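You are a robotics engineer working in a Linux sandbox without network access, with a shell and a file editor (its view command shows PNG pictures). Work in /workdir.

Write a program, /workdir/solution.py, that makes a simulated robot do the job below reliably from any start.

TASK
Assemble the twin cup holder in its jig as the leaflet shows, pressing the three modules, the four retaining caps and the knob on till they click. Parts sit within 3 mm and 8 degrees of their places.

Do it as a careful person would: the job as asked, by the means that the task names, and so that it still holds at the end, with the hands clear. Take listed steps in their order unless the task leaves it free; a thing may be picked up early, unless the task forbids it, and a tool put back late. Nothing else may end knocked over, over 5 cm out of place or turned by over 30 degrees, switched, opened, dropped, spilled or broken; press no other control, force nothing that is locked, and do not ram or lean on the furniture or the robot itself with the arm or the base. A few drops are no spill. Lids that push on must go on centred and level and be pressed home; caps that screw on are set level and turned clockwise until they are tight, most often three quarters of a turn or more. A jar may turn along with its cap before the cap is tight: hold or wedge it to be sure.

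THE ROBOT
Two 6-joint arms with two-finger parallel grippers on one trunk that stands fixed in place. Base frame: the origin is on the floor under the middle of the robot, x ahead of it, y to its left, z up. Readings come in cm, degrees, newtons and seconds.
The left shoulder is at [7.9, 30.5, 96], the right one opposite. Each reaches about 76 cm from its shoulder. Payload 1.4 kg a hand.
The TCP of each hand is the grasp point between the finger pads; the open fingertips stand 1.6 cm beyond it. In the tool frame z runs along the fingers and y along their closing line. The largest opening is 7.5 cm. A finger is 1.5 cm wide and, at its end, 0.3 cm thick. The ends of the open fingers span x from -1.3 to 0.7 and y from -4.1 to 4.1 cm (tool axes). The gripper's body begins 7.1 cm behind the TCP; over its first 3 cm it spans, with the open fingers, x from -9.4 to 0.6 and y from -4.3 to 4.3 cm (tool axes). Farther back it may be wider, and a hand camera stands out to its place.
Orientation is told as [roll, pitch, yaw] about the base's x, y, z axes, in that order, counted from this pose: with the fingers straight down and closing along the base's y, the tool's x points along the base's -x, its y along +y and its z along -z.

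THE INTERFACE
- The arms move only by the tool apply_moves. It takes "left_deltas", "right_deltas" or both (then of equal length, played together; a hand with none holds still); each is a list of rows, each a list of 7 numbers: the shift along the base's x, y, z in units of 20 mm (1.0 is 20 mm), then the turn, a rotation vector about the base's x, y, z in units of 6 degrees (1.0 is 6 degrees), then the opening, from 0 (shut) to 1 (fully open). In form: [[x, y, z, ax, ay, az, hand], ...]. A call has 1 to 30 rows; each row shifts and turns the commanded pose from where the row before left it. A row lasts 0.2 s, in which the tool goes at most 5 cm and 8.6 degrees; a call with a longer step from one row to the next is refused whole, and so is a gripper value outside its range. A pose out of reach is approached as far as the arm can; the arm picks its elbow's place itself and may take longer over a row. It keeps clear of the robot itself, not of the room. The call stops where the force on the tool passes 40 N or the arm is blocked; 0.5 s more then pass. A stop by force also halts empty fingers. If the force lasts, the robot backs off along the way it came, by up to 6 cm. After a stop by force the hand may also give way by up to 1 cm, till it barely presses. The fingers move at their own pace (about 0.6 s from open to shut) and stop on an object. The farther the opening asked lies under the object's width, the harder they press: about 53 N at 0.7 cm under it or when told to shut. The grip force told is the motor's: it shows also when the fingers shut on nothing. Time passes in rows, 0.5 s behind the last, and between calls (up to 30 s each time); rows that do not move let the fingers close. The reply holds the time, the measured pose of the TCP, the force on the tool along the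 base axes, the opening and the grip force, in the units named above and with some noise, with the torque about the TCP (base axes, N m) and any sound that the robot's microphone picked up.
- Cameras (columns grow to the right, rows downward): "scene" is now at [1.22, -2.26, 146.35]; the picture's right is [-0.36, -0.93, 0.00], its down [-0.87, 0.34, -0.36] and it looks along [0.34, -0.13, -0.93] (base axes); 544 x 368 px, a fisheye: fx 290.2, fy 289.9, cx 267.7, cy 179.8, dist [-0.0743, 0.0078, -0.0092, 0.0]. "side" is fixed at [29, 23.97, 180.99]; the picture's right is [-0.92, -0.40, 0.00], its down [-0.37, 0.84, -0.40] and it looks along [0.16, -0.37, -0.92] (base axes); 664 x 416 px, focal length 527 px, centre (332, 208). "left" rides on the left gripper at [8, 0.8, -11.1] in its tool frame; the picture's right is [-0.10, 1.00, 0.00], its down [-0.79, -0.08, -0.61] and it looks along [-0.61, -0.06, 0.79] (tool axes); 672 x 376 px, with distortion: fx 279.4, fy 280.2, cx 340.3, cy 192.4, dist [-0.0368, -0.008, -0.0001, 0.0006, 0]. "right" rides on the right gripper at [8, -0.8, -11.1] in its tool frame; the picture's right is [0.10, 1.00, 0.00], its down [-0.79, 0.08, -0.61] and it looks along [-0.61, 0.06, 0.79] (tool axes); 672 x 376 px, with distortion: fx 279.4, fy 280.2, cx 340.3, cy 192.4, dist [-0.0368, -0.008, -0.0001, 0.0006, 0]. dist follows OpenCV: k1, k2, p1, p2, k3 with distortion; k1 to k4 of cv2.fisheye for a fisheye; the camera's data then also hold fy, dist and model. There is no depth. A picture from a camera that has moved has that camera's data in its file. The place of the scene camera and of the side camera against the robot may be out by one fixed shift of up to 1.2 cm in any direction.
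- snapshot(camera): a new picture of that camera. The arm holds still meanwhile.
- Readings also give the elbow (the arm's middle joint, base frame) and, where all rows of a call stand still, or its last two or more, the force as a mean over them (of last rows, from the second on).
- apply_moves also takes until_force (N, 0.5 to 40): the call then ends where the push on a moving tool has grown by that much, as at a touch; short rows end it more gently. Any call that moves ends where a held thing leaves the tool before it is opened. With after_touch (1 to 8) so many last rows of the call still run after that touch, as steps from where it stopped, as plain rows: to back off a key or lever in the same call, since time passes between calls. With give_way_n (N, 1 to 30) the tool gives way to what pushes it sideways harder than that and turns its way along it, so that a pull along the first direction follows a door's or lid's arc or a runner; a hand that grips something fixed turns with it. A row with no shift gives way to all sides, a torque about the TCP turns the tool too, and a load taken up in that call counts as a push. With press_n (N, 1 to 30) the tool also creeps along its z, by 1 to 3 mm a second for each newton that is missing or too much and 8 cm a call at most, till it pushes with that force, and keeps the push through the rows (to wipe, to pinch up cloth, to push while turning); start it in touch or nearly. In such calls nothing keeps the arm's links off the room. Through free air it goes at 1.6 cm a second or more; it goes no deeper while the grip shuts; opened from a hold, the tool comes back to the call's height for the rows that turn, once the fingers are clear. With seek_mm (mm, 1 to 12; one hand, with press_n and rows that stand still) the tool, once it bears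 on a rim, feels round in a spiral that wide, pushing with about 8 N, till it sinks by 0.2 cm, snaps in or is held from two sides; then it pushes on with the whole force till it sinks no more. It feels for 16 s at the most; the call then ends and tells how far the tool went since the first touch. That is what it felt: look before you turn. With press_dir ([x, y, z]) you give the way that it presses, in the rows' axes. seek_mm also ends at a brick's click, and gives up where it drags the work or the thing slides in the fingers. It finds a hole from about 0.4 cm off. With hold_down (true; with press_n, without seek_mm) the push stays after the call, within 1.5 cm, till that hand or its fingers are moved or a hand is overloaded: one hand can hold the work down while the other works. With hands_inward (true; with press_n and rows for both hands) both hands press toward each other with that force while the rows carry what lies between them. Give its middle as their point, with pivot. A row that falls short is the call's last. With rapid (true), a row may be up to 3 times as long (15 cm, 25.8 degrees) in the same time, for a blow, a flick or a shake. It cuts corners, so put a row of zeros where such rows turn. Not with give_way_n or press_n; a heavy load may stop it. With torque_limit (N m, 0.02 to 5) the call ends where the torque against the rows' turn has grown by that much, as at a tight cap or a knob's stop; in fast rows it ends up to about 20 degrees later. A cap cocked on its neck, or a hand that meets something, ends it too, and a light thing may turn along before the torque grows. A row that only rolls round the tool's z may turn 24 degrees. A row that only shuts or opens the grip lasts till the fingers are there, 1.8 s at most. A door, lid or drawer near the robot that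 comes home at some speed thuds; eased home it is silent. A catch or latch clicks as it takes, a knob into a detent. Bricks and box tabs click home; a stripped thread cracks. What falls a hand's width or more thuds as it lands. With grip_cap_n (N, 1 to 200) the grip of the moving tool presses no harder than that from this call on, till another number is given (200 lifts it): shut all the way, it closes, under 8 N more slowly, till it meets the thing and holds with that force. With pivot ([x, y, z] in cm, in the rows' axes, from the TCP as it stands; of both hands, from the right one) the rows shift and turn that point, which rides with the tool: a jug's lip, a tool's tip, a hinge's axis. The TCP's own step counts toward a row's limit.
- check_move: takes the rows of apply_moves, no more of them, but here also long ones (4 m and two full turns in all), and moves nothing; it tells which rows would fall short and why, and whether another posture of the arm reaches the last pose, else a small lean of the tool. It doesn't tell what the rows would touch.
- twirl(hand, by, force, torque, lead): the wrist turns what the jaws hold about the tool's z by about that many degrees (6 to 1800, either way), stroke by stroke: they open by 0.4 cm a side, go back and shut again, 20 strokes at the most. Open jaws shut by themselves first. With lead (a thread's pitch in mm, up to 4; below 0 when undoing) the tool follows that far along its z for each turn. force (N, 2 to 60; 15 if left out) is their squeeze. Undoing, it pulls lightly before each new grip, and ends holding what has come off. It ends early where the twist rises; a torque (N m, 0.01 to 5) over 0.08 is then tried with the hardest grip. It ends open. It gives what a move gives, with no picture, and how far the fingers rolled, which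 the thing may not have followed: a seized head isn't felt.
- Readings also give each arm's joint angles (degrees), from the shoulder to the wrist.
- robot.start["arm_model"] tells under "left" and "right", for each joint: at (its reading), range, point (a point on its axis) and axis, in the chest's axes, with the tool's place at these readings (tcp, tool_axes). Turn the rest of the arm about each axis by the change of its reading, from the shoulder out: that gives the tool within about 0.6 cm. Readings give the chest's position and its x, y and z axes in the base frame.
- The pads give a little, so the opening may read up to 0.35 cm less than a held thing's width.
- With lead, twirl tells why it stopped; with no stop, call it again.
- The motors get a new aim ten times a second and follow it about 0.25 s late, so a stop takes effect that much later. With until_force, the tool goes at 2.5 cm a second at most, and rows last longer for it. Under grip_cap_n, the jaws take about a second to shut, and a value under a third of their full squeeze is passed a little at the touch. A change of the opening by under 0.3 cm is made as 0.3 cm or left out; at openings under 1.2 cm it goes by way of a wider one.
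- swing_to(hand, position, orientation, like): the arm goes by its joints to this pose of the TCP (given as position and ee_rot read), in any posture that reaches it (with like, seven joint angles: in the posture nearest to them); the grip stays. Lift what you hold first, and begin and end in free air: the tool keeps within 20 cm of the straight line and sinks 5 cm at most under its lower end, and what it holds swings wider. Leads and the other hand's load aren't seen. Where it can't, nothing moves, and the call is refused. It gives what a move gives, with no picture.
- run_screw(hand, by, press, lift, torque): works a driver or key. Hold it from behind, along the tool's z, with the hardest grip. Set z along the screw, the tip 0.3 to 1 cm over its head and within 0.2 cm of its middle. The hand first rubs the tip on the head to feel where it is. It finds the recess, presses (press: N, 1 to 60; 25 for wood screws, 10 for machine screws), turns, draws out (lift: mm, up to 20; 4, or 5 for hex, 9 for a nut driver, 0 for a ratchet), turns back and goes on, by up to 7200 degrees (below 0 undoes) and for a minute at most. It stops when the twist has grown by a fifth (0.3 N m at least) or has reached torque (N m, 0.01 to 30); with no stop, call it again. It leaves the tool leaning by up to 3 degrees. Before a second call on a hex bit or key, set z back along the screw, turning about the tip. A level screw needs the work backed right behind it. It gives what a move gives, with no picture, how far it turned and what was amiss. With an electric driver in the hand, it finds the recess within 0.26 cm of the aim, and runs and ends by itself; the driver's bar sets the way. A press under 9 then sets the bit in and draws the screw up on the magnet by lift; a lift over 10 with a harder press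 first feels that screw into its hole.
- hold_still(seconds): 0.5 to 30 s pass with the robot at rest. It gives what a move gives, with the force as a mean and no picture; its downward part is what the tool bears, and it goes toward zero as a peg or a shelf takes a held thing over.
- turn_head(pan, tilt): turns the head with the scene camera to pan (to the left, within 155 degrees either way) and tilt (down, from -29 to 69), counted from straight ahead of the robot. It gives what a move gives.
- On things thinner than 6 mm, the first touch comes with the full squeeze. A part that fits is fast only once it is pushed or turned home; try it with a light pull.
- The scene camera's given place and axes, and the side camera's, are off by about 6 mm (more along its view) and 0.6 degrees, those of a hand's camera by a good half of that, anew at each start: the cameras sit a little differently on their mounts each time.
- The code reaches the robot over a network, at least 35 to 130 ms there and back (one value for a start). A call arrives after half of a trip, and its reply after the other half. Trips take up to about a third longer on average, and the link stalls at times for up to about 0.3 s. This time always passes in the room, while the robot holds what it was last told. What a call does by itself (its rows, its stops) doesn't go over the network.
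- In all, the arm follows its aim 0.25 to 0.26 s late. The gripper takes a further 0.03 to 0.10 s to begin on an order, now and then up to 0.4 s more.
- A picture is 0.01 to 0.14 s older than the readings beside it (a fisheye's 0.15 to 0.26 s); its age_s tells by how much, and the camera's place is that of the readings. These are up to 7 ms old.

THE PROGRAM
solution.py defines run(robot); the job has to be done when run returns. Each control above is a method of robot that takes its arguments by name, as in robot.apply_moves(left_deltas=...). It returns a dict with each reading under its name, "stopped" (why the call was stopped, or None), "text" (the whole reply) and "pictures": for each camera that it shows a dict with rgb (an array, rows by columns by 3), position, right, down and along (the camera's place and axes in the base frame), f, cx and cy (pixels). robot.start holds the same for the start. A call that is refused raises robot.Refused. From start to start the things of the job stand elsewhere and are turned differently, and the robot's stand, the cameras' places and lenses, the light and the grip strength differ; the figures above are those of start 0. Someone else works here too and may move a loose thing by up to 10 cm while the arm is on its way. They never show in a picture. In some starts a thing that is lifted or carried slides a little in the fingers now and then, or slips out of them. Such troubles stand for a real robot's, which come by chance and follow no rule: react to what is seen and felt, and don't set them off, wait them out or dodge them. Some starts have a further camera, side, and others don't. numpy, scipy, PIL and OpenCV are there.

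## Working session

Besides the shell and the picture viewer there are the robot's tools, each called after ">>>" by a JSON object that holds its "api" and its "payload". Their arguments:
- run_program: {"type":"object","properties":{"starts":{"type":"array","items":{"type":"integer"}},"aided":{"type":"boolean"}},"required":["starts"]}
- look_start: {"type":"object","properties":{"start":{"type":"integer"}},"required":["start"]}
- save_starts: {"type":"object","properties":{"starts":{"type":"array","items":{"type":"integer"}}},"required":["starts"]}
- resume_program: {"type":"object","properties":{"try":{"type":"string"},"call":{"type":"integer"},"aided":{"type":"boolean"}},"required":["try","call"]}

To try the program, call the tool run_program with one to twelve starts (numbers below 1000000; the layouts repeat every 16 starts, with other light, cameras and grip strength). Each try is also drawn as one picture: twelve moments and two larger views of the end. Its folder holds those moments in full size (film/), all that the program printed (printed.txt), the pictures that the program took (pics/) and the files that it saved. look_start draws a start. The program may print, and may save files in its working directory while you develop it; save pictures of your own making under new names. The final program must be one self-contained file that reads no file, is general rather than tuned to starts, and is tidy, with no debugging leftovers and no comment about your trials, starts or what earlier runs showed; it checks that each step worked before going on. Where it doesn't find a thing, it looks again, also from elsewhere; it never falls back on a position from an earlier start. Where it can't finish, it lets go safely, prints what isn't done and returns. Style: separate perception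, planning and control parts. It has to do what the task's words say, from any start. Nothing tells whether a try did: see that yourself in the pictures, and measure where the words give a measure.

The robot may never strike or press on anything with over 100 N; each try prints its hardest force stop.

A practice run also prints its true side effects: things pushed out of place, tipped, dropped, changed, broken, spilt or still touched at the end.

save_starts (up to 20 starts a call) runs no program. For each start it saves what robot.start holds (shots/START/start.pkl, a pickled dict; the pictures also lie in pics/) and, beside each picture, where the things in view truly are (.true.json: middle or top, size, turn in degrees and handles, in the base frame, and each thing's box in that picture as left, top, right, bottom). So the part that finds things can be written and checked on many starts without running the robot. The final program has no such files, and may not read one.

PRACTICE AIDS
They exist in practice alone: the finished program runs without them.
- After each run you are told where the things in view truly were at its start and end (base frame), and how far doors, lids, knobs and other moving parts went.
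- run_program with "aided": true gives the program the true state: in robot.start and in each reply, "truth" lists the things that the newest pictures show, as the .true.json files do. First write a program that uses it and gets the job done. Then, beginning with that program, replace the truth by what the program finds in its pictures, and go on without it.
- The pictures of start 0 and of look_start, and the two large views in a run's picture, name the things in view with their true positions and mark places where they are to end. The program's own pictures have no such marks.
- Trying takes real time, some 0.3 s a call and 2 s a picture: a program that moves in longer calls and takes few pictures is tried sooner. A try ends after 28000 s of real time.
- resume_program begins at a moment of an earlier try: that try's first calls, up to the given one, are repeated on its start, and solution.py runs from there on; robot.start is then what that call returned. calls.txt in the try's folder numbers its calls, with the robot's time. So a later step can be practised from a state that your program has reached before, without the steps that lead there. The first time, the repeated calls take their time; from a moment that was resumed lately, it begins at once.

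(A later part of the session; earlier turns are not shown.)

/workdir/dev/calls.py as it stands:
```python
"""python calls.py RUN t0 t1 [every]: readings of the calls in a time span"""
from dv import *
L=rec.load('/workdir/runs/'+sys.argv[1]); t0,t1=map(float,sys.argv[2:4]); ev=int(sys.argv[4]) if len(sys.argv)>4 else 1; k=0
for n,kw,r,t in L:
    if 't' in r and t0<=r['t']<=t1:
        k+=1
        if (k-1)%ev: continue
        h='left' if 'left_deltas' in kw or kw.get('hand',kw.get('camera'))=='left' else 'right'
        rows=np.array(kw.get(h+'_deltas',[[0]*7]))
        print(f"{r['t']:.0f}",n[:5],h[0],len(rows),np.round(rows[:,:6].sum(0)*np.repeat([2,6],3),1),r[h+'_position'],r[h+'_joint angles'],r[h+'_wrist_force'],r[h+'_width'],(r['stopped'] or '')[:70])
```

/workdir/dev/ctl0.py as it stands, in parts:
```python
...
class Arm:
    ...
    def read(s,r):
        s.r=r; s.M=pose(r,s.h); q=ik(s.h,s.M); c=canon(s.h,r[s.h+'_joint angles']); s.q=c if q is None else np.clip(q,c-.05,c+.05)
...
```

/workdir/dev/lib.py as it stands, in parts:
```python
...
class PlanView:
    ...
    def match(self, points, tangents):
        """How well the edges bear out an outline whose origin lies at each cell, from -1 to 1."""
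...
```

```bash
cd /workdir/dev; cat src/85_handle* src/90_job*; cat src/62_grasps*
```

```text
# ======================================================================================
# Control: handling the parts
# ======================================================================================

class Handler:
    """Brings loose parts into the housing, move by move, and checks each move."""

    def __init__(self, hands, watcher, scout):
        self.hands, self.watcher, self.scout, self.world = hands, watcher, scout, hands.world
        self.lost_at = None     # where a part that is missing was last known to be
        self.trying = None      # the hand and the tool pose of the step in hand

    def _lose(self, part, place):
        """Forgets where a part is, so that it is searched for."""
        self.world.parts.remove(part)
        self.lost_at = place
        return Setback(f"a {part.kind.name} is not where it should be")

    def _doubt(self, part):
        """Gives up the sighting of a part, which may have been a false one."""
        self.world.phantoms.append(part.middle)
        return self._lose(part, part.middle)

    def _locate(self, arm, part):
        """Finds a part anew with an arm's camera, if need be in a second picture; tells whether it did."""
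        if self.watcher.locate(arm, part):
            return True
        arm.settle()
        log('RELOOK')  #dbg
        return self.watcher.locate(arm, part)

    def _hover_shows(self, arm, part, hover, opening):
        """Hovers over a part and finds it anew; tells whether enough of it shows from there."""
        self.hands.travel(arm, hover, opening=opening)
        if self._locate(arm, part):
            return True
        if self.watcher.in_sight(arm, part):
            raise self._doubt(part)
        log('UNSEEN')  #dbg
        return False

    def _view(self, part, bearing=0.0, hands=HANDS):
        """Finds a part anew from a good viewpoint; tells whether there is one."""
        arm = self.hands.face(part.middle, 22, bearing, hands=hands)
        if arm and not self._locate(arm, part):
            raise self._doubt(part)
        return bool(arm)

    def _plan(self, space, part):
        """The part's next move. If there is none, it looks whether the part truly lies as it was thought to."""
        move = plan_move(space, self.world, part)
        log('plan', part.kind.name, move.hand, 'drag' * (move.drag is not None), 'lean', round(lean_of(part.pose @ move.grasp)), round(lean_of(move.goal @ move.grasp)), 'cost', float(move.cost), 'place', move.place, move.release, 'pad', carry(move.grasp, PAD))  #dbg
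        if move.cost < NEVER:
            return move
        if part.setbacks >= 3:
            raise self._doubt(part)
        self._view(part, (0, 60, -60)[part.setbacks])
        raise Setback(f"a {part.kind.name} lies out of reach")

    def _approach(self, part):
        """Plans the part's next move and hovers over it, till the plan holds for what the hand sees there."""
        for _ in range(5):
            if part.kind.stud:
                self.scout.inspect(part)
            space = self.hands.space(part)
            move = self._plan(space, part)
            arm, planned, gripping = self.hands.arms[move.hand], part.pose @ move.grasp, move.drag is None
            opening = move.width + gripping * OPENING_MARGIN
            tallness = np.ptp(carry(part.pose, part.kind.shape.vertices)[:, 2])
            hover = lifted(planned, max(HOVER, tallness + 3) if gripping else 3.5)
            self.trying = arm.hand, planned
            hidden = space.blind(hover, carry(planned, PAD)) or not self._hover_shows(arm, part, hover, opening)
            if hidden and not self._view(part, hands=[arm.hand]):
                raise Setback(f"a {part.kind.name} is hidden from the {arm.hand} hand")
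            if part.kind.two_faced and part.certainty < 0.2:
                self.scout.inspect(part)
                continue
            change = gap(part.pose @ move.grasp, planned)
            if not gripping:
                move.grasp = inverse(part.pose) @ shift(*change[:3]) @ planned
            cost = self.hands.space(part).cost(move.hand, (part.pose @ move.grasp)[None], opening)[0]
            if norm(change[:3]) < 1.5 and norm(change[3:]) < 12 and cost < NEVER:
                if hidden:
                    self.hands.travel(arm, hover, opening=opening)
                    self.watcher.anchor(arm, arm.look())
                return arm, move
        raise Setback(f"no grasp of a {part.kind.name} holds good")

    @staticmethod
    def _descend(arm, tool, point, pauses=(1.8,)):
        """Comes down on a pose from above, and pauses at some heights to aim a point on the tool."""
        for height in pauses:
            arm.slide(lifted(tool, height))
            arm.trim(shift(*point), lifted(tool, height) @ shift(*point), 0.2)
        arm.slide(tool, 0.15)
        short = carry(arm.tool, point)[2] - carry(tool, point)[2]
        if short > 0.25:
            arm.lower(point, short, 0.3)

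    def _drag(self, arm, part, move):
        """Draws a part along stretch by stretch, harder where it sticks, and not on if the fingers slip off it."""
        start, way, length = part.pose @ move.grasp, unit(move.drag), norm(move.drag)
        tip = TIP - np.sign(start[2, 1]) * Y_AXIS * move.width / 2
        weight, pull = move.weight, 1.0
        self._descend(arm, lifted(start, 0.3), tip)
        arm.lower(tip, 0.8, min(weight + 0.8, 2.0))
        start = lifted(start, (carry(arm.tool, tip) - carry(start, tip))[2])
        log(' on', move.weight, gap(arm.tool @ shift(*tip), part.pose @ move.grasp @ shift(*tip)))  #dbg
        for _ in range(10):
            before = carry(arm.tool, tip) - carry(start, tip)
            if before @ way > length - 0.4 or before[2] < -0.9:
                break
            stretch = min(length - before @ way, 2.0)
            tools = straight(arm.tool, shift(*way * (before @ way + stretch)) @ lifted(start, -0.06 * weight), 0.6)
            arm.push(arm.readings_for(tools), [weight * DOWN + pull * way] * len(tools), tip)
            log(' dragged', pull, gap(arm.tool @ shift(*tip), start @ shift(*tip)), move.drag)  #dbg
            if (carry(arm.tool, tip) - carry(start, tip) - before) @ way < stretch / 2:
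                pull = min(pull + 1.5, 7.0)
        arm.relax()
        arm.rise(HOVER)
        lane = np.vstack([carry(part.pose, part.kind.shape.skin[::3]) + way * far for far in np.arange(0, length, 0.7)])
        for other in self.world.loose():
            if other is not part and other.kind.shape.distance(carry(inverse(other.pose), lane)).min() < 0:
                self._lose(other, other.middle)
        self._lose(part, part.middle + 0.6 * move.drag)
        self.world.failures.append(self.trying)

    def _pick(self, arm, part, move):
        tool = part.pose @ move.grasp
        self._descend(arm, tool, PAD, (1.8, 1.1) if part.kind.flat else (1.8,))
        if part.kind.flat:
            arm.lower(PAD, max(arm.tool[2, 3] - tool[2, 3], 0) + 0.1, 0.7)
        log(' at', gap(tool @ shift(*PAD), arm.tool @ shift(*PAD)))  #dbg
        held = inverse(arm.tool) @ part.pose
        arm.set_grip(0)
        log(' grip', arm.width, move.width)  #dbg
        if abs(arm.width + 0.12 - move.width) > 0.3:
            arm.set_grip(move.width + OPENING_MARGIN)
            arm.rise(HOVER)
            raise Setback(f"the grip missed a {part.kind.name}")
        return Hold(arm, part, pinched(held, move.grasp), arm.width)

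    @staticmethod
    def _release(hold):
        hold.part.pose = hold.now
        hold.arm.set_grip(hold.width + 0.1 + RELEASE_MARGIN)
        hold.arm.rise(HOVER)

    def _set_down(self, hold, goal):
        arm, kind = hold.arm, hold.part.kind
        tool = goal @ inverse(hold.pose)
        self.hands.travel(arm, lifted(tool, 2.0), hold)
        arm.slide(tool, 0.15)
        arm.lower(hold.pose[:3, 3], hold.now[2, 3] - goal[2, 3] + 0.1, 0.5)
        log(' set', gap(hold.now, goal))  #dbg
        self._release(hold)
        hold.part.pose = settled(kind, hold.part.pose, carry(goal, kind.shape.vertices)[:, 2].min())
        if kind.stud and goal[2, 2] < 0.99:     # it may roll
            hold.part.certainty = 0.0

    def _put_back(self, hold, origin):
        """Ends a hold after a setback: the part goes back where it came from, unless it has left the fingers."""
        hold.pose = hold.first
        for _ in range(4):
            if hold.firm:
                with suppress(Halted):
                    self._set_down(hold, origin)
        if not hold.arm.grip:
            self._lose(hold.part, carry(hold.now, hold.part.kind.shape.centre))
            self._release(hold)

    def _poke(self, part, goal, forces):
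        """Presses a part that sits in its place down with the fingertips; gives the arm that did it."""
        kind, space = part.kind, self.hands.space(part)
        body = kind.shape.prisms[0].vertices()
        top = kind.shape.skin[np.abs(kind.shape.skin[:, 2] - body[:, 2].max()) < 0.05].mean(0)
        shaft, proud = kind.height - top[2], max(part.pose[2, 3] - goal[2, 3], 0)
        opening = 0.95 * (shaft > 0.5)
        options = [(*plan_poke(space, hand, carry(lifted(goal, 0.3), top), opening), hand) for hand in HANDS]
        cost, tool, hand = min(options, key=lambda option: option[0])
        if cost >= NEVER:
            raise Setback(f"a {kind.name} can't be pressed home")
        arm, tool = self.hands.arms[hand], lifted(tool, proud - 0.3)
        self.trying = hand, tool
        self.hands.travel(arm, lifted(tool, shaft + 1.5), opening=opening)
        self.watcher.anchor(arm, arm.look(), [(kind.shape, part.pose)], part)
        arm.trim(shift(*TIP_EDGE), lifted(tool, shaft + 0.5) @ shift(*TIP_EDGE), 0.1)
        if opening:
            arm.slide(arm.arc(tool, TIP_EDGE, 0.5), 0.1)
        arm.lower(TIP_EDGE, arm.tool[2, 3] - tool[2, 3] + 0.2, 1.0)
        arm.lower(TIP_EDGE, arm.tool[2, 3] - tool[2, 3] + proud + 0.1, 3.0)
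        log(' poke', hand, cost, lean_of(tool), carry(inverse(goal) @ arm.tool, TIP_EDGE) - top)  #dbg
        off = carry(inverse(goal) @ arm.tool, TIP_EDGE) - top
        if off[2] > -0.3 and norm(off[:2]) < 1.2:
            arm.press(TIP_EDGE, forces, carry(goal, top)[2])
        arm.rise(HOVER)
        return arm

    def _check(self, arm, part, place):
        """The step from its place of a part that was let go there. If need be it looks again from elsewhere."""
        step = self.watcher.in_place(arm, part, place) if arm else None
        for bearing in (0, 60, -60):
            if step is None and (arm := self.hands.face(part.middle, 18, bearing, -5)):
                step = self.watcher.in_place(arm, part, place)
        if step is None:
            raise self._lose(part, part.middle)
        return step

    def _seat(self, arm, part, place, clicks):
        """Sees that a part that sits in its place is home, and presses it there if not. Else it stays loose."""
        kind = part.kind
        goal = most_like(kind, self.world.housing @ kind.places[place], part.pose)
        proud, askew = (0.17, 2.5) if kind.name == "ring" else (0.2 if kind.clicks else 0.3, 6.0)
        for pokes in range(4):
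            if kind.clicks and self.hands.clicks > clicks:
                break
            step = self._check(arm, part, place)
            part.pose = nudge(goal, step)
            if step[2] < proud and norm(step[3:]) < askew and pokes >= 2 * kind.clicks:
                break
            if pokes == 3 or kind.name in ("ring", "bezel"):
                part.stuck = True
                raise Setback(f"a {kind.name} won't go home")
            arm = self._poke(part, goal, CLICK_FORCES if kind.clicks else (6,))
        part.pose, part.place = goal, place

    def _carry(self, arm, part, move):
        kind, clicks = part.kind, self.hands.clicks
        if move.place is not None:      # of the part's like turns, take the one that ends as its place is turned
            spin = inverse(move.goal) @ self.world.housing @ kind.places[move.place]
            part.pose, move.goal, move.grasp = part.pose @ spin, move.goal @ spin, inverse(spin) @ move.grasp
        hold, origin, part.stuck = self._pick(arm, part, move), part.pose, False
        try:
            arm.rise(4.0)
            if not self.watcher.in_hand(hold, arm.look(), 1.5) and kind.flat:
                raise Setback(f"a {kind.name} does not sit in the fingers as it should")
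            if move.place is None:
                self._set_down(hold, move.goal)
                return
            self.trying = arm.hand, move.goal @ move.grasp
            Fitter(hold, move, self.hands, self.watcher).insert()
            self._release(hold)
        except Setback:
            self._put_back(hold, origin)
            raise
        self._seat(arm, part, move.place, clicks)

    def advance(self, part):
        """Makes the next move on a part's way into the housing. What fails is tried another way next time."""
        self.trying, place = None, self.world.place_under(part)
        try:
            if place is not None and not part.stuck:
                self._seat(None, part, place, self.hands.clicks)
            else:
                arm, move = self._approach(part)
                (self._carry if move.drag is None else self._drag)(arm, part, move)
        except Setback:
            part.setbacks += 1
            part.certainty *= not part.kind.stud
            self.world.failures += filter(None, [self.trying])
            raise
# ======================================================================================
# The job
# ======================================================================================

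class Job:
    """Works through the leaflet."""

    MOVES_PER_PART = 24

    def __init__(self, robot):
        arms = {hand: Arm(robot, hand) for hand in HANDS}
        for arm in arms.values():
            arm.take_over()
        self.world = World(find_housing(robot, arms))
        self.hands, self.watcher = Hands(arms, self.world), Watcher(self.world)
        self.scout = Scout(self.hands, self.watcher)
        self.handler = Handler(self.hands, self.watcher, self.scout)

    def _next_part(self, kind):
        """The loose part of a kind that lies best. One that has gone astray is searched for first."""
        world, place, self.handler.lost_at = self.world, self.handler.lost_at, None
        if world.missing(kind) and (place is not None or not world.loose(kind)):
            self.scout.search(kind, place)
        if not world.loose(kind):
            raise Impasse(f"a {kind.name} is nowhere to be seen")
        return min(world.loose(kind),
                   key=lambda part: (not part.aloft, part.setbacks // 2, norm(part.middle - world.housing[:3, 3])))

    def fit_one(self, kind):
        """Brings one more part of a kind into the housing."""
        wanted, trouble = len(self.world.free_places(kind)) - 1, "it takes too many moves"
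        for _ in range(self.MOVES_PER_PART):
            try:
                self.handler.advance(self._next_part(kind))
            except Setback as setback:
                log('SETBACK', repr(setback))  #dbg
                trouble = setback
            if len(self.world.free_places(kind)) == wanted:
                return
        raise Impasse(f"a {kind.name} does not get into the housing ({trouble})")

    def assemble(self):
        self.scout.take_stock()
        for kind in KINDS.values():
            while self.world.free_places(kind):
                self.fit_one(kind)

    def remaining(self):
        return ", ".join(f"{count} x {kind.name}" for kind in KINDS.values()
                         if (count := len(self.world.free_places(kind))))

    def withdraw(self):
        """Takes both hands clear of the work."""
        for _ in range(3):
            with suppress(Halted):
                self.hands.park()


def run(robot):
    try:
        job = Job(robot)
    except (Impasse, Setback) as trouble:
        print(f"Nothing is assembled: {trouble}.")
        return
    try:
        job.assemble()
        print("The cup holder is assembled.")
    except (Impasse, Setback) as trouble:
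        print(f"Not finished: {trouble}. Still to be fitted: {job.remaining()}.")
    job.withdraw()
# ======================================================================================
# Planning: grasps and regrasps
# ======================================================================================

ANGLE_STEP = 5.0
OPENING_MARGIN, RELEASE_MARGIN = 1.2, 0.7
MOVE_COST = 5.0
HOVER = 4.5      # how far over a grasp the hand stops to look


class Grasps:
    """Tool poses in a part's frame: each of its grips, from either side, at every angle about the closing line."""

    def __init__(self, kind):
        angles = np.arange(0, 360, ANGLE_STEP)
        poses = []
        for grip, side in itertools.product(kind.grips, (1, -1)):
            ahead = unit(np.cross(side * grip.axis, X_AXIS if grip.axis[2] > 0.9 else -Z_AXIS))
            frame = np.array([ahead, side * grip.axis, np.cross(ahead, side * grip.axis)]).T
            poses.append(pose(frame @ rot(1, angles), grip.point) @ shift(*-PAD))
        self.poses = np.concatenate(poses)
        self.widths, self.costs = (np.repeat(values, 2 * len(angles)) for values in
                                   zip(*((grip.width, grip.cost) for grip in kind.grips)))
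        if kind.flat:
            self.poses[:, 2, 3] += 0.06 - finger_points(self.poses, self.widths)[..., 2].min(1)
        free = kind.shape.distance(finger_points(self.poses, self.widths + 0.4)).min(1)
        self.costs = self.costs + NEVER * (free < -0.03)

    @staticmethod
    def turned(values, steps):
        """For each grasp, the value of the grasp that lies so many angle steps on."""
        count = round(360 / ANGLE_STEP)
        by_angle = values.reshape(*values.shape[:-1], values.shape[-1] // count, count)
        return np.roll(by_angle, -steps, -1).reshape(values.shape)


GRASPS = {kind: Grasps(kind) for kind in KINDS.values()}


@dataclass
class Move:
    """One pick and place: the tool's pose in the part's frame, and the pose that the part is brought to."""
    hand: str
    grasp: np.ndarray
    width: float
    goal: np.ndarray
    cost: float
    place: int = None       # the index of the place in the housing; None for a stop on the table
    release: float = 0.0    # how far above its place it has to be let go
    drag: np.ndarray = None     # the fingers' way, if they don't grip the part but draw it over the table
    weight: float = 2.5         # how hard they bear on it meanwhile, in N


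def pinched(held, grasp):
    """A part's pose in the tool frame once the closing jaws have centred it and turned it into line."""
    pinch, axis = carry(inverse(held), PAD), grasp[:3, 1]
    pinch = pinch - axis * ((pinch - carry(grasp, PAD)) @ axis)
    swing = np.cross(held[:3, :3] @ axis, Y_AXIS)
    axes = turn(unit(swing) * np.arcsin(norm(swing)) / DEG) @ held[:3, :3]
    return pose(axes, PAD - axes @ pinch)


def lean_of(tools):
    return np.arccos(np.clip(-tools[..., 2, 2], -1, 1)) / DEG


class Router:
    """Finds the cheapest way for a part into the housing, with stops on the table to take it anew."""

    def __init__(self, kind, space, world):
        self.kind, self.space, self.world, self.grasps = kind, space, world, GRASPS[kind]

    def _rate(self, poses, margin, extra):
        """Costs by part pose, hand and grasp, and for each the best of the part's like turns.

        The fingers count if it is given by what margin they open.
        """
        turns, grasps, costs = self.kind.symmetries, self.grasps.poses, self.grasps.costs
        total = np.full((len(poses), len(HANDS), len(grasps), len(turns)), NEVER, np.float32)
        ups = np.einsum("sj,kji->ski", poses[:, 2, :3], turns[:, :3, :3])
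        level = np.abs(ups @ grasps[:, :3, 1].T) < 0.4
        s, k, g = np.nonzero(level & (ups @ grasps[:, :3, 2].T < -0.4) & (costs < NEVER))
        parts = (poses[:, None] @ turns)[s, k]
        tools = parts @ grasps[g]
        for h, hand in enumerate(HANDS):
            cost = self.space.cost(hand, tools, margin and self.grasps.widths[g] + margin) + costs[g]
            cost[cost < NEVER] += extra(hand, tools[cost < NEVER], parts[cost < NEVER])
            total[s, h, g, k] = cost
        return total.min(-1), total.argmin(-1)

    def _on_table(self, poses, alone=False):
        def extra(_hand, tools, _parts):
            lowest = carry(tools, FINGER_CLOUD[:10] * (1, 0, 1))[..., 2].min(-1)
            blind = self.space.blind(lifted(tools, HOVER), carry(tools, PAD))
            return (lean_of(tools) / 60) ** 2 + 5 * blind + NEVER * (alone & (lowest < TABLE_Z - 0.06))
        return self._rate(poses, None if alone else OPENING_MARGIN, extra)

    def _fitting(self, start):
        """The best cost of fitting the part by hand and grasp, and a function that gives that move."""
        grasps, heights = self.grasps, np.arange(0, self.kind.spare + 0.01, 0.5)
        options = list(itertools.product(self.world.free_places(self.kind), heights))
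        poses = np.array([self.world.housing @ lifted(self.kind.places[place], height) for place, height in options])

        def extra(hand, tools, parts):
            tilted = [self.space.posture_cost(hand, parts @ self.kind.tilted(signs) @ inverse(parts) @ tools)[0]
                      for signs in self.kind.corners]
            upright = ((lean_of(tools) - 12) / 8.5) ** 2 + (np.maximum(tools[:, 2, 0] * 10, 0) / 4) ** 2
            bend = self.space.posture_cost(hand, tools)[1][:, 2] - ELBOW_STRAIGHT
            return upright + np.min(tilted or [0], axis=0) + (np.maximum(45 - bend, 0) / 6) ** 2

        cost, turns = self._rate(poses, RELEASE_MARGIN, extra)
        cost += (0.6 * np.array(options)[:, 1] + 0.1 * norm(poses[:, :2, 3] - start[:2, 3], axis=1))[:, None, None]
        best = cost.argmin(0)

        def move(h, g, grasp, total):
            place, height = options[best[h, g]]
            goal = self.world.housing @ self.kind.places[place] @ self.kind.symmetries[turns[best[h, g], h, g]]
            goal = goal @ grasps.poses[g] @ inverse(grasp)
            return Move(HANDS[h], grasp, grasps.widths[g], goal, total, place, height)
        return cost.min(0), move

    def _stops(self, rests):
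        """Poses at which the part can be set down, on a few free spots that suit the one hand, the other or both."""
        kind, relief = self.kind, self.space.relief
        grid = np.stack(np.meshgrid(np.arange(28, 66, 1.0), np.arange(-55, 40, 1.0), [0.0]), -1).reshape(-1, 3)
        width = np.ptp(kind.shape.vertices[:, 1]) / 2 if kind.shape.radius > 3 else kind.shape.radius
        spare = np.minimum(relief.open_ground(grid), self.world.room(grid) - 0.5) - width
        grid, spare, spots = grid[spare > 1.1], spare[spare > 1.1], []
        left, right = (np.abs(norm(grid[:, :2] - BASE[hand][:2], axis=1) - 40) for hand in HANDS)
        merit = 1.5 * np.minimum(spare, 3.5) - np.abs(grid[:, 1] - self.world.housing[1, 3]) / 15
        both, brink = np.maximum(left, right), self.world.brink(grid)
        strains = both + 2 * brink, left + brink, right + brink, both, left, right
        for strain in strains * 2 if len(grid) else ():
            apart = np.min([norm(grid - spot, axis=1) for spot in spots], axis=0) if spots else 0
            spots.append(grid[np.argmax(merit - strain / 2 + np.minimum(apart, 8))])
        poses = [kind.lying(rest, kind.yaws(rest, 15.0), spot) for rest in rests for spot in spots]
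        poses = np.concatenate(poses) if poses else np.zeros((0, 4, 4))
        points = carry(poses, kind.shape.skin[::7])
        inside = self.world.room(points.reshape(-1, 3)).reshape(points.shape[:2]) > 1.2
        return poses[(inside & (relief.height(points, Relief.WIDE) < TABLE_Z + 0.1)).all(1)]

    def _via_stops(self, start, fitting):
        """Stops on the table, and by stop, hand and grasp the cost of going on by way of it."""
        grasps, kind = self.grasps, self.kind
        rest = int(np.argmin([start[2, :3] @ down for down in kind.downs]))
        sideways = [k for k, down in enumerate(kind.downs) if not down[2]][:1] * bool(kind.downs[rest][2] > 0)
        stops = self._stops({0, rest, *sideways})
        taking, turns = self._on_table(stops, alone=True)
        most = 0 if kind.flat else 3 if kind.stud else 2        # angle steps by which it may lean as it is set down
        tilts = range(-most, most + 1)
        setting = np.array([Grasps.turned(taking, tilt) + 0.4 * tilt ** 2 for tilt in tilts])
        tilt, setting = np.array(tilts)[setting.argmin(0)], setting.min(0)
        setting += 0.3 * self.world.brink(stops[:, :3, 3])[:, None, None]
        onward = fitting
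        for _ in range(4):
            via = MOVE_COST + setting + (taking + onward).min((1, 2), keepdims=True, initial=NEVER)
            onward = np.minimum(fitting, via.min(0, initial=NEVER))

        def move(h, g, grasp, total):
            s = via[:, h, g].argmin()
            like = Grasps.turned(np.arange(len(grasps.poses)), tilt[s, h, g])[g]
            tool = stops[s] @ kind.symmetries[turns[s, h, like]] @ grasps.poses[like]
            goal = tool @ inverse(grasp)
            goal = lifted(goal, TABLE_Z - carry(goal, kind.shape.vertices)[:, 2].min())
            return Move(HANDS[h], grasp, grasps.widths[g], goal, total)
        return via.min(0, initial=NEVER), move

    def ease(self, poses):
        """For each pose, the cost of the best grasp of the part there."""
        return self._on_table(poses)[0].min((1, 2))

    def first_move(self, start):
        """The first move of the best way from a pose to one of the free places."""
        grasps = self.grasps
        taking, turns = (values[0] for values in self._on_table(start[None]))
        ways = [self._fitting(start)]
        if (taking + ways[0][0]).min() > taking.min() + ways[0][0].min() + MOVE_COST:
            ways.append(self._via_stops(start, ways[0][0]))
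        onward, move = min(ways, key=lambda way: (taking + way[0]).min())
        h, g = np.unravel_index((taking + onward).argmin(), taking.shape)
        return move(h, g, self.kind.symmetries[turns[h, g]] @ grasps.poses[g], (taking + onward)[h, g])
```

```bash
cd /workdir/dev; python calls.py 030_start319 1642 1660 | cut -c1-200; echo; python calls.py 030_start323 1894 1912 | cut -c1-200; cat src/50_cal*
```

```text
1643 apply r 10 [ 0.5 -3.1 -0.6 -1.8 -1.   0.5] [53.96, -12.04, 84.05] [29.6, 56.6, 0.0, 56.1, 66.1, 103.5, -105.5] [5.5, 7.1, -1.7] 1.96 
1645 apply r 6 [ 0.1 -0.1  0.2  0.3 -0.6 -1.9] [53.99, -12.07, 84.05] [29.5, 56.7, 0.0, 56.0, 66.2, 103.4, -105.2] [2.0, 4.3, -2.0] 1.96 
1647 apply r 6 [-0. -0. -0. -0.  0.  0.] [53.99, -12.06, 84.06] [29.5, 56.7, 0.0, 56.0, 66.2, 103.3, -105.0] [0.7, 4.0, -3.1] 1.96 
1648 apply r 6 [ 0.  0.  0. -0. -0.  0.] [54.0, -12.08, 84.07] [29.4, 56.6, 0.0, 56.0, 66.1, 103.2, -105.0] [2.3, 4.4, -1.8] 1.96 
1650 apply r 6 [ 0.  0.  0. -0.  0.  0.] [54.01, -12.08, 84.08] [29.4, 56.6, 0.0, 56.0, 66.1, 103.2, -105.0] [0.4, 3.2, -1.9] 1.96 
1652 apply r 6 [-0. -0.  0. -0. -0. -0.] [54.01, -12.08, 84.1] [29.4, 56.6, 0.0, 56.0, 66.1, 103.1, -104.9] [1.7, 4.5, -2.3] 1.96 
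1654 apply r 6 [ 0.  0. -0. -0.  0.  0.] [54.02, -12.06, 84.11] [29.4, 56.5, 0.0, 56.0, 66.1, 103.1, -104.9] [0.3, 3.8, -1.8] 1.96 
1656 apply r 6 [-0. -0. -0. -0.  0.  0.] [54.02, -12.07, 84.13] [29.3, 56.5, 0.0, 56.1, 66.0, 103.0, -104.9] [2.9, 4.9, -2.5] 1.96 
1658 apply r 6 [-0. -0. -0. -0.  0. -0.] [54.02, -12.08, 84.14] [29.3, 56.4, 0.0, 56.1, 66.0, 103.0, -104.9] [4.6, 6.8, -1.7] 1.96 
1659 apply r 3 [-1.6  1.3 -4.1  0.6  5.2  2.1] [53.65, -12.11, 83.52] [29.4, 56.5, 0.0, 57.3, 65.5, 102.7, -105.0] [0.6, 1.3, 2.2] 1.96 
1660 apply r 1 [ 0.2  0.1  1.2  0.6 -1.4  0.2] [53.6, -12.13, 83.5] [29.4, 56.4, 0.0, 57.5, 65.4, 102.7, -105.0] [3.4, 2.4, 1.7] 1.96 

1897 apply r 14 [-0.  -2.8 -1.   0.5  0.6  0.3] [54.4, -11.12, 84.48] [30.1, 56.4, 0.0, 55.6, 65.4, 103.6, -108.0] [6.3, 7.5, -1.5] 1.98 
1899 apply r 6 [ 0.2 -0.6 -0.2 -1.1 -1.6 -2.1] [54.48, -11.21, 84.3] [30.1, 56.2, 0.0, 56.6, 64.2, 103.7, -107.6] [4.4, 6.6, 0.9] 1.98 
1901 apply r 6 [-0.6 -0.3 -0.1 -1.   1.7  0.9] [54.44, -11.25, 84.29] [30.0, 56.2, 0.0, 56.6, 64.3, 103.7, -107.7] [4.3, 4.9, -1.6] 1.98 
1902 apply r 6 [-0.  -0.   0.   0.2 -0.2 -0.9] [54.43, -11.26, 84.3] [30.0, 56.0, 0.0, 56.9, 64.1, 103.7, -107.6] [6.8, 7.2, -0.6] 1.98 
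1904 apply r 6 [-0. -0.  0. -0. -0.  0.] [54.43, -11.27, 84.31] [30.0, 56.0, 0.0, 56.9, 64.1, 103.7, -107.6] [4.6, 6.3, -0.9] 1.98 
1906 apply r 6 [ 0.  0.  0. -0. -0.  0.] [54.41, -11.28, 84.31] [30.0, 56.0, 0.0, 57.0, 64.1, 103.7, -107.6] [2.9, 4.8, -1.8] 1.98 
1908 apply r 6 [ 0.4  0.2  0.5  0.5 -0.9 -0. ] [54.46, -11.26, 84.34] [30.0, 56.0, 0.0, 56.9, 64.1, 103.7, -107.6] [0.7, 4.5, -1.9] 1.98 
1910 apply r 6 [-0.4 -0.2 -0.5 -0.5  0.9  0. ] [54.41, -11.29, 84.33] [30.0, 55.9, 0.0, 57.0, 64.2, 103.7, -107.6] [3.5, 4.7, -1.8] 1.98 
1911 apply r 6 [ 0.4  0.2  0.5  0.5 -0.9 -0. ] [54.46, -11.27, 84.36] [30.0, 55.9, 0.0, 57.0, 64.0, 103.7, -107.6] [3.2, 5.1, -2.1] 1.98 
# ======================================================================================
# Perception: where the hand truly is
# ======================================================================================

class Calibration:
    """How one arm's true joints and camera differ from its readings, learned from known things in view.

    The values are a shift of the arm's base, a step of the camera on its mount, and for each joint
    an offset, the play toward its last motion, the sag under load and the play toward that load.
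    """

    USUAL = np.r_[np.zeros(15), -0.18, -0.07, -0.03, -0.02, -0.08, -0.05,
                  0, 0.09, 0, 0.35, 0.2, 0, 0, 0, 0, 0.02, 0.05, 0]
    DOUBT = np.r_[3, 3, 0.2, np.full(6, np.inf), 2, 1.5, 1.5, 4, 3, 3, np.full(6, 0.05),
                  0.01, 0.04, 0.1, 0.2, 0.2, 0.2, 0.01, 0.01, 0.01, 0.05, 0.05, 0.05]
    SCATTER = np.diag([0.04, 0.04, 0.04, 0.12, 0.12, 0.12]) ** 2

    def __init__(self, hand, mount):
        self.hand, self.mount = hand, mount.pose
        self.values, self.views = self.USUAL.copy(), []
        self.local = np.eye(4)      # a last correction, good near the posture of the latest view
        unsure = np.linalg.inv(mount.information + spread(0.3, 0.25)) + np.linalg.inv(spread(0.05, 0.1))
        self.prior = np.diag(self.DOUBT ** -2.0)
        self.prior[3:9, 3:9] = np.linalg.inv(unsure)

    def _traits(self, q, trend):
        load = weight_torques(self.hand, q)
        return np.stack([np.ones_like(load), trend + 0 * load, load, np.tanh(load / 0.05)], -2)

    def _tool(self, values, q, traits):
        return shift(*values[:3]) @ forward(self.hand, q + (values[9:].reshape(4, 6) * traits).sum(-2))

    def tool(self, q, trend):
        """The tool's true pose at these readings, the joints having last moved with that trend."""
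        return self.local @ self._tool(self.values, q, self._traits(q, trend))

    def camera(self):
        """The camera's true pose in the tool frame."""
        return nudge(self.mount, self.values[3:9])

    def rough_readings(self, tool):
        return backward(self.hand, shift(*-self.values[:3]) @ tool) - self.values[9:15]

    def rough_tools(self, q):
        return shift(*self.values[:3]) @ forward(self.hand, q + self.values[9:15])

    def readings(self, tool, trend=0.0):
        """The joint readings at which the tool truly has that pose, or comes nearest to it."""
        true = backward(self.hand, shift(*-self.values[:3]) @ inverse(self.local) @ tool, least_bend=10.0)
        return true - (self.values[9:].reshape(4, 6) * self._traits(true - self.values[9:15], trend)).sum(-2)

    def learn(self, q, trend, picture, fit, truth, unsure=0.0):
        """Takes in that a thing fitted in the picture truly has a pose (known but for the covariance unsure)."""
        camera = truth @ inverse(fit.pose) @ picture.pose
        to_camera = lever(camera[:3, 3] - truth[:3, 3])
        variance = np.linalg.inv(fit.information + spread(50, 100)) + unsure
        weight = np.linalg.cholesky(np.linalg.inv(to_camera @ variance @ to_camera.T + self.SCATTER)).T
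        self.views.append((q, self._traits(q, trend), camera, weight))
        self.views = self.views[:15] + self.views[15:][-60:]
        qs, traits, cameras, weights = (np.array(column) for column in zip(*self.views))

        def misfit(values):
            errors = gap(self._tool(values, qs, traits) @ nudge(self.mount, values[3:9]), cameras)
            return (weights @ errors[..., None])[..., 0]

        errors = misfit(self.values)
        slopes = np.stack([misfit(self.values + step) - errors for step in np.eye(len(self.values)) * 0.01], -1) * 100
        trust = np.ones(len(qs))
        for _ in range(4):
            weighted = (slopes * trust[:, None, None]).reshape(-1, len(self.values))
            step = -np.linalg.solve(weighted.T @ slopes.reshape(weighted.shape) + self.prior,
                                    weighted.T @ errors.ravel() + self.prior @ (self.values - self.USUAL))
            trust = 1 / (1 + ((errors + slopes @ step) ** 2).sum(1) / 25)
        self.values, self.local = self.values + step, np.eye(4)
        seen = self.tool(q, trend) @ self.camera() @ inverse(camera) @ truth
        known = np.linalg.inv(variance)
        left = np.linalg.solve(known + spread(0.2, 0.2), known @ gap(seen, truth))
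        self.local = truth @ inverse(nudge(truth, left))
```

```bash
cd /workdir/dev; python calls.py 030_start319 1626 1645 | cut -c1-200; echo; python calls.py 030_start319 1659 1668 | cut -c1-200; echo; python calls.py 030_start323 1878 1898 | cut -c1-200; grep -n "def plan_sounding" -A22 src/*; grep -n '"knob"' -B2 -A8 src/30*
```

```text
1628 apply r 24 [ 17.4  10.7  -6.9 -16.1   7.1  96.9] [53.82, -13.25, 87.75] [28.7, 54.1, 0.0, 52.6, 72.5, 104.4, -104.8] [-5.8, -3.1, -1.0] 1.96 
1630 apply r 6 [-0.   0.1 -3.6 -0.   0.1  0.1] [54.39, -12.86, 85.05] [28.7, 56.2, 0.0, 54.8, 67.5, 104.4, -104.8] [0.2, -1.1, 1.5] 1.96 
1634 apply r 12 [-0.2  2.4  0.7  0.1 -0.4 -1.2] [54.16, -10.53, 84.99] [31.3, 60.1, 0.0, 47.7, 71.5, 104.6, -102.1] [-5.9, -4.8, -0.4] 1.96 
1635 apply r 2 [ 0.4  0.3 -1.6  2.5  0.4  1. ] [54.67, -10.12, 84.44] [31.2, 60.6, 0.0, 48.0, 69.3, 104.1, -102.5] [-0.4, 0.0, 0.8] 1.96 
1636 apply r 2 [-0.3 -0.1  1.3  0.5 -0.1 -0.9] [54.53, -10.2, 84.19] [31.1, 60.4, 0.0, 48.7, 69.0, 103.7, -102.5] [3.9, 2.1, -0.9] 1.96 
1638 apply r 6 [-0.6 -0.4 -3.2 -1.3  2.5 -0.1] [54.19, -10.48, 83.37] [31.0, 60.8, 0.0, 49.7, 68.7, 103.6, -102.5] [-1.2, 0.5, 5.0] 1.96 
1640 apply r 6 [ 0.9  0.1  5.8  1.4 -4.  -0.2] [53.83, -10.69, 84.31] [31.0, 60.1, 0.0, 48.8, 71.1, 103.7, -102.5] [-0.5, 0.7, -2.0] 1.96 
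1643 apply r 10 [ 0.5 -3.1 -0.6 -1.8 -1.   0.5] [53.96, -12.04, 84.05] [29.6, 56.6, 0.0, 56.1, 66.1, 103.5, -105.5] [5.5, 7.1, -1.7] 1.96 
1645 apply r 6 [ 0.1 -0.1  0.2  0.3 -0.6 -1.9] [53.99, -12.07, 84.05] [29.5, 56.7, 0.0, 56.0, 66.2, 103.4, -105.2] [2.0, 4.3, -2.0] 1.96 

1659 apply r 3 [-1.6  1.3 -4.1  0.6  5.2  2.1] [53.65, -12.11, 83.52] [29.4, 56.5, 0.0, 57.3, 65.5, 102.7, -105.0] [0.6, 1.3, 2.2] 1.96 
1660 apply r 1 [ 0.2  0.1  1.2  0.6 -1.4  0.2] [53.6, -12.13, 83.5] [29.4, 56.4, 0.0, 57.5, 65.4, 102.7, -105.0] [3.4, 2.4, 1.7] 1.96 
1662 apply r 6 [ 1.3 -1.4  3.4 -1.4 -3.4 -2.2] [53.51, -12.63, 84.04] [29.2, 56.5, 0.0, 56.2, 67.6, 103.3, -104.7] [-2.5, 1.2, -3.3] 1.96 
1664 apply r 6 [ 0.6  0.2 -1.7  0.1 -0.2  1.4] [53.54, -12.6, 83.91] [29.1, 56.5, 0.0, 56.5, 67.1, 103.3, -104.9] [-3.3, 2.1, -0.5] 1.96 
1666 apply r 6 [-0.3 -0.1 -1.3 -0.7  1.3  0. ] [53.53, -12.6, 83.88] [29.2, 56.6, 0.0, 56.4, 67.2, 103.3, -104.9] [-4.3, 1.3, 1.5] 1.96 
1668 apply r 6 [ 0.5  0.3  2.5  1.4 -2.6 -0. ] [53.58, -12.58, 83.96] [29.1, 56.5, 0.0, 56.3, 67.2, 103.3, -104.9] [-5.5, 1.6, -2.5] 1.96 

1882 apply r 27 [ 18.4  13.7  -7.  -18.1   7.  110.4] [54.31, -12.15, 88.23] [29.6, 54.5, 0.0, 51.0, 72.5, 104.9, -107.5] [-6.6, -4.7, -1.8] 1.98 
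1884 apply r 6 [-0.2 -0.1 -3.9 -0.2  0.3  0.1] [54.55, -11.95, 85.34] [29.7, 55.9, 0.0, 55.0, 66.8, 104.9, -107.6] [0.4, 0.6, 1.1] 1.98 
1887 apply r 11 [ 0.1  2.5  0.9  0.4 -0.8 -1.7] [54.54, -9.52, 85.37] [32.2, 60.5, 0.0, 46.4, 71.3, 105.3, -104.5] [-6.8, -4.5, -1.6] 1.98 
1889 apply r 7 [ 0.7  0.1  0.5  1.5 -2.5  1.5] [54.87, -9.39, 84.63] [32.1, 60.0, 0.0, 49.1, 67.8, 105.3, -105.2] [5.2, 4.0, 0.6] 1.98 
1890 apply r 2 [-0.5 -0.2 -0.7 -0.3  2.2 -0.8] [54.72, -9.49, 84.59] [32.1, 60.2, 0.0, 48.8, 68.4, 105.3, -105.2] [-2.2, -0.5, -0.2] 1.98 
1892 apply r 7 [-0.7 -0.1 -3.4 -0.8  3.3 -0. ] [54.5, -9.56, 83.6] [32.1, 61.3, 0.0, 48.7, 68.5, 105.2, -105.1] [-6.8, -4.4, 3.5] 1.98 
1894 apply r 6 [ 1.1  0.4  5.9  1.6 -4.3 -0.1] [54.53, -9.64, 85.01] [32.0, 61.4, 0.0, 45.3, 72.1, 105.3, -105.2] [-0.4, -0.6, -2.2] 1.98 
1897 apply r 14 [-0.  -2.8 -1.   0.5  0.6  0.3] [54.4, -11.12, 84.48] [30.1, 56.4, 0.0, 55.6, 65.4, 103.6, -108.0] [6.3, 7.5, -1.5] 1.98 
src/66_views.py:35:def plan_sounding(space, hold, goal, level):
src/66_views.py-36-    """A pose near its goal at which a held part would rest flat on a surface of that level, or None."""
src/66_views.py-37-    shape = hold.part.kind.shape
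src/66_views.py-38-    offsets = np.vstack([circle(radius, step=30) for radius in (0.6, 0.9, 1.6, 2.0, 2.5, 3.2, 4.0)])
src/66_views.py-39-    poses = pose(goal[:3, :3], np.c_[goal[:2, 3] + offsets, np.full(len(offsets), level)])
src/66_views.py-40-    under = carry(poses, shape.skin[shape.skin[:, 2] < 0.01])
src/66_views.py-41-    borne = (np.abs(space.relief.height(under, Relief.TIGHT) - level) < 0.05).mean(1)
src/66_views.py-42-    cost = space.finger_cost(poses @ inverse(hold.pose), np.full(len(poses), hold.width)) + norm(offsets, axis=1)
src/66_views.py-43-    cost += NEVER * ((borne < 0.35) | (space.relief.clearance(under, Relief.NEAR) < -0.05))
src/66_views.py-44-    cost += 3 * (space.relief.clearance(under, Relief.WIDE) < -0.05)
src/66_views.py-45-    return poses[cost.argmin()] if cost.min() < NEVER else None
src/66_views.py-46-
src/66_views.py-47-
207-        Kind("cap", cap_shape(), [shift(*place, 1.6) for place in POSTS], 0, [-z, z, x],
208-             stubby(1.6, (0.75, 0.95, 0.4)), 0.9, clicks=True),
209:        Kind("knob", knob_shape(), [shift(0, 4, 1.7)], 0, [-z, z, x],
210-             stubby(2.1, (0.85, 1.2, 0.5)), 0.8, clicks=True)]
211-    return {kind.name: kind for kind in kinds}
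212-
213-
214-HOUSING = housing_shape()
215-KINDS = kinds_of_parts()
216-LARGEST_FIRST = sorted(KINDS.values(), key=lambda kind: -kind.shape.radius)
217-
```

```bash
cd /workdir/runs; for r in 028 030; do for d in ${r}_start*; do python - $d <<'E'
import sys,re
d=sys.argv[1]
L=open(d+'/out.txt').read().split('\n')
out=[]
last=None
for l in L:
    m=re.match(r'(\d+)  hover \[([^\]]*)\]$',l)
    if m:
        v=list(map(float,m.group(2).split())); last=(m.group(1),v)
    m=re.match(r'(\d+) ATTEMPT (.*) (\d) level (\w+)',l)
    if m and last and (last[1][0]**2+last[1][1]**2)**.5>0.45: out.append(f"{m.group(2)}{m.group(3)}@{last[0]}{last[1]}")
print(d,len(out),' '.join(out)[:300])
E
done; done
```

```text
028_start100 0 
028_start103 0 
028_start106 0 
028_start107 0 
028_start108 0 
028_start109 0 
028_start110 0 
028_start111 0 
028_start112 0 
028_start113 0 
030_start307 0 
030_start314 0 
030_start315 0 
030_start316 0 
030_start317 0 
030_start318 0 
030_start319 8 knob0@1658[-1.13, -0.56, -0.25] knob1@1677[-0.57, -1.05, -0.4] knob2@1697[-0.44, -0.92, 0.05] knob3@1729[-0.8, -0.81, -0.36] knob4@1749[-0.6, -0.98, -0.26] knob5@1769[0.09, -1.25, -0.31] knob0@1837[-0.43, -0.87, -0.05] knob1@1858[-0.07, -1.16, -0.19]
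030_start323 5 knob0@1911[-1.24, -0.14, -0.21] knob1@1931[-1.11, -0.44, -0.19] knob3@1977[-1.17, -0.37, -0.3] knob4@1996[-1.12, -0.42, -0.16] knob5@2014[-1.09, -0.48, -0.29]
030_start330 0 
030_start335 0 
```

```bash
cd /workdir/dev; awk '/DONE cap/{n++} n>=4' ../runs/030_start335/out.txt | grep -v trim | cut -c1-130 | sed -n 1,75p; cat vf.py | head -40
```

```text
1775 DONE cap
1775 STATE 1046 cpu 133.63 MB 376
1775 plan knob right  lean 15 15 cost 4.22 place 0 .00 pad [.00 .00 .85]
1781   locate knob #345  .75 1.00 .30 [.04 -.26 .48 -.28 .30 .00]
1786  at [-.20 -.17 -.44 -.07 .19 -.01]
1787  grip 1.94 2.10
1789   slipped .69 .68
1789   held #346 .69 39 [-.08 .02 -.04 -.02 .03 -.01]
1801   anchor #347 .62 515 [.09 .06 .22 -.04 .30 -.11]
1801   slipped .57 .46
1801   held #348 .57 40 [-.01 .04 -.01 .01 .09 .00]
1803   anchor #349 .58 461 [.07 .15 .12 -.10 .19 .04]
1803   held #350 .62 40 [-.04 -.01 -.02 .00 .01 .00]
1810   anchor #351 .55 450 [.08 .09 -.03 .10 .05 .01]
1810   held #352 .62 40 [.00 .00 .01 .00 .01 .00]
1810   resting -.22 -.97
1816   anchor #353 .61 449 [-.01 -.07 .08 -.06 .10 -.07]
1816   held #354 .63 38 [.01 -.01 .01 .00 .01 .00]
1824  hover [-.08 .06 .38]
1827  touch [-.23 .06 -.12]
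1831  stir [-.21 .14 -.10]
1835  stir [-.24 .16 -.11]
1836   anchor #355 .48 439 [-.11 -.10 -.22 1.31 1.24 -.86]
1836   held #356 .69 39 [.01 -.01 .00 .00 .01 .00]
1836  seen [-.56 .50 .68]
1836 ATTEMPT knob 0 level False
1838   anchor #357 .49 449 [-.03 -.19 -.01 .05 .03 -.08]
1838   held #358 .64 39 [-.01 -.00 -.01 .00 .01 .00]
1849  hover [-.00 .05 .22]
1852  touch [-.06 .01 .14]
1856  stir [-.05 .01 .18]
1860  stir [-.13 -.02 .16]
1861   anchor #359 .50 440 [-.03 .13 -.03 .08 .02 .01]
1861   held #360 .63 38 [.01 -.00 .00 .00 .01 .00]
1861  seen [-.09 .40 .84]
1861 ATTEMPT knob 1 level False
1863   anchor #361 .49 441 [-.00 -.04 .01 .09 .09 .04]
1863   held #362 .62 37 [-.00 -.00 -.00 -.00 .01 -.00]
1874  hover [.02 .01 .15]
1875  touch [.13 -.08 -.50]
1876  sunk [.05 -.09 -.54]
1877   anchor #363 .49 420 [-.01 -.10 -.09 .05 -.05 -.26]
1877   held #364 .68 37 [-.01 -.00 -.01 .00 .01 .00]
1877  seen [-.05 .00 -.38]
1879  press 10 2.10 [-1.7, -1.3, 10.0] 0 [.05 4.61 2.23 -.25 4.50 .12]
1881   anchor #365 .70 425 [-.07 -.19 -.07 .04 -.03 .50]
1881   held #366 .59 39 [-.00 .00 -.00 .00 .01 .00]
1881  astride [-.06 .13 -.04]
1881 ATTEMPT knob 2 level False
1883   anchor #367 .77 437 [-.06 -.01 -.03 .02 .00 .07]
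1883   held #368 .70 37 [.01 -.01 .01 .00 .01 .00]
1892   anchor #369 .64 475 [.06 .00 .02 -.04 .01 .15]
1892   held #370 .59 37 [-.00 -.00 .00 .00 .01 .00]
1892   resting .33 -.97
1898   anchor #371 .76 442 [-.11 .10 .00 -.00 -.01 .02]
1898   held #372 .58 38 [-.02 .00 -.01 .00 .01 .00]
1907  hover [.03 .01 .45]
1910  touch [-.03 .03 -.02]
1914  stir [-.08 .01 -.01]
1918  stir [-.07 .11 .01]
1919   anchor #373 .67 431 [-.04 .22 .01 -.00 .04 .22]
1919   held #374 .63 38 [.01 -.00 .00 .00 .01 .00]
1919  seen [-.02 .38 .50]
1919 ATTEMPT knob 3 level False
1921   anchor #375 .78 450 [-.07 -.00 -.02 -.00 .00 .11]
1921   held #376 .62 37 [.01 .00 .00 .00 .01 .00]
1930  hover [-.03 -.01 .31]
1933  touch [.02 -.08 .02]
1937  stir [.01 -.02 .06]
1941  stir [.00 .03 .05]
1942   anchor #377 .71 464 [.13 -.31 -.03 -.07 .00 -.27]
1942   held #378 .70 37 [-.00 -.00 -.00 .00 .00 .00]
1942  seen [-.35 -.03 .32]
1942 ATTEMPT knob 4 level False
1944   anchor #379 .81 453 [-.03 .07 .02 -.04 .02 -.07]
"""python vf.py RUN idx,idx,... [half] [nomarks]: crops of the fits noted in a run"""
from dv import *
def fits(run):
    out=[]; last=None
    for n,kw,r,t in rec.load('/workdir/runs/'+run):
        if n=='snapshot': last=r['pictures'][kw['camera']]
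        if n=='note:fit':
            p=Picture(last,kw['pose']); p.covered=np.unpackbits(kw['covered'])[:p.covered.size].reshape(p.covered.shape); out.append((kw,p))
    return out
def shape(n): return HOUSING if n=='H' else KINDS[n].shape
def view(kw,p,half=None,size=330,mk=True,text=''):
    B=[(shape(n),w) for n,w in kw['bodies']]; s,w=B[0]
    M=[marks(p,a,b,c,[x for x in B if x[0] is not a]) for (a,b),c in zip(B,[(255,0,255),(0,255,0),(0,255,255)]*3)] if mk else []
    return upright(p,carry(w,s.centre),half or s.radius*1.3+1,size,M,text+kw['what'],up=(0,0,1) if abs(unit(w[:3,3]-p.pose[:3,3])[2])<.97 else -p.pose[:3,1])
if __name__=='__main__':
    ims=[]
    for spec in sys.argv[1].split('+'):
        run,idx=spec.split(':'); F=fits(run)
        for i in (range(len(F)) if idx=='all' else map(int,idx.split(','))): ims.append(view(*F[i],float(sys.argv[2]) if len(sys.argv)>2 and float(sys.argv[2]) else None,int(sys.argv[4]) if len(sys.argv)>4 else 330,len(sys.argv)<4 or sys.argv[3]=='1',f'{i} '))
    save(tiles(ims,min(len(ims),4 if len(ims)<13 else 6)))
```

```bash
cd /workdir/dev; python vf.py 030_start335:351,355,359,365,367,373,377,379 11 1 460; ls -la /tmp/a.png
```

```text
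-rw-r--r-- 1 agent agent 2218511 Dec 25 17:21 /tmp/a.png
```

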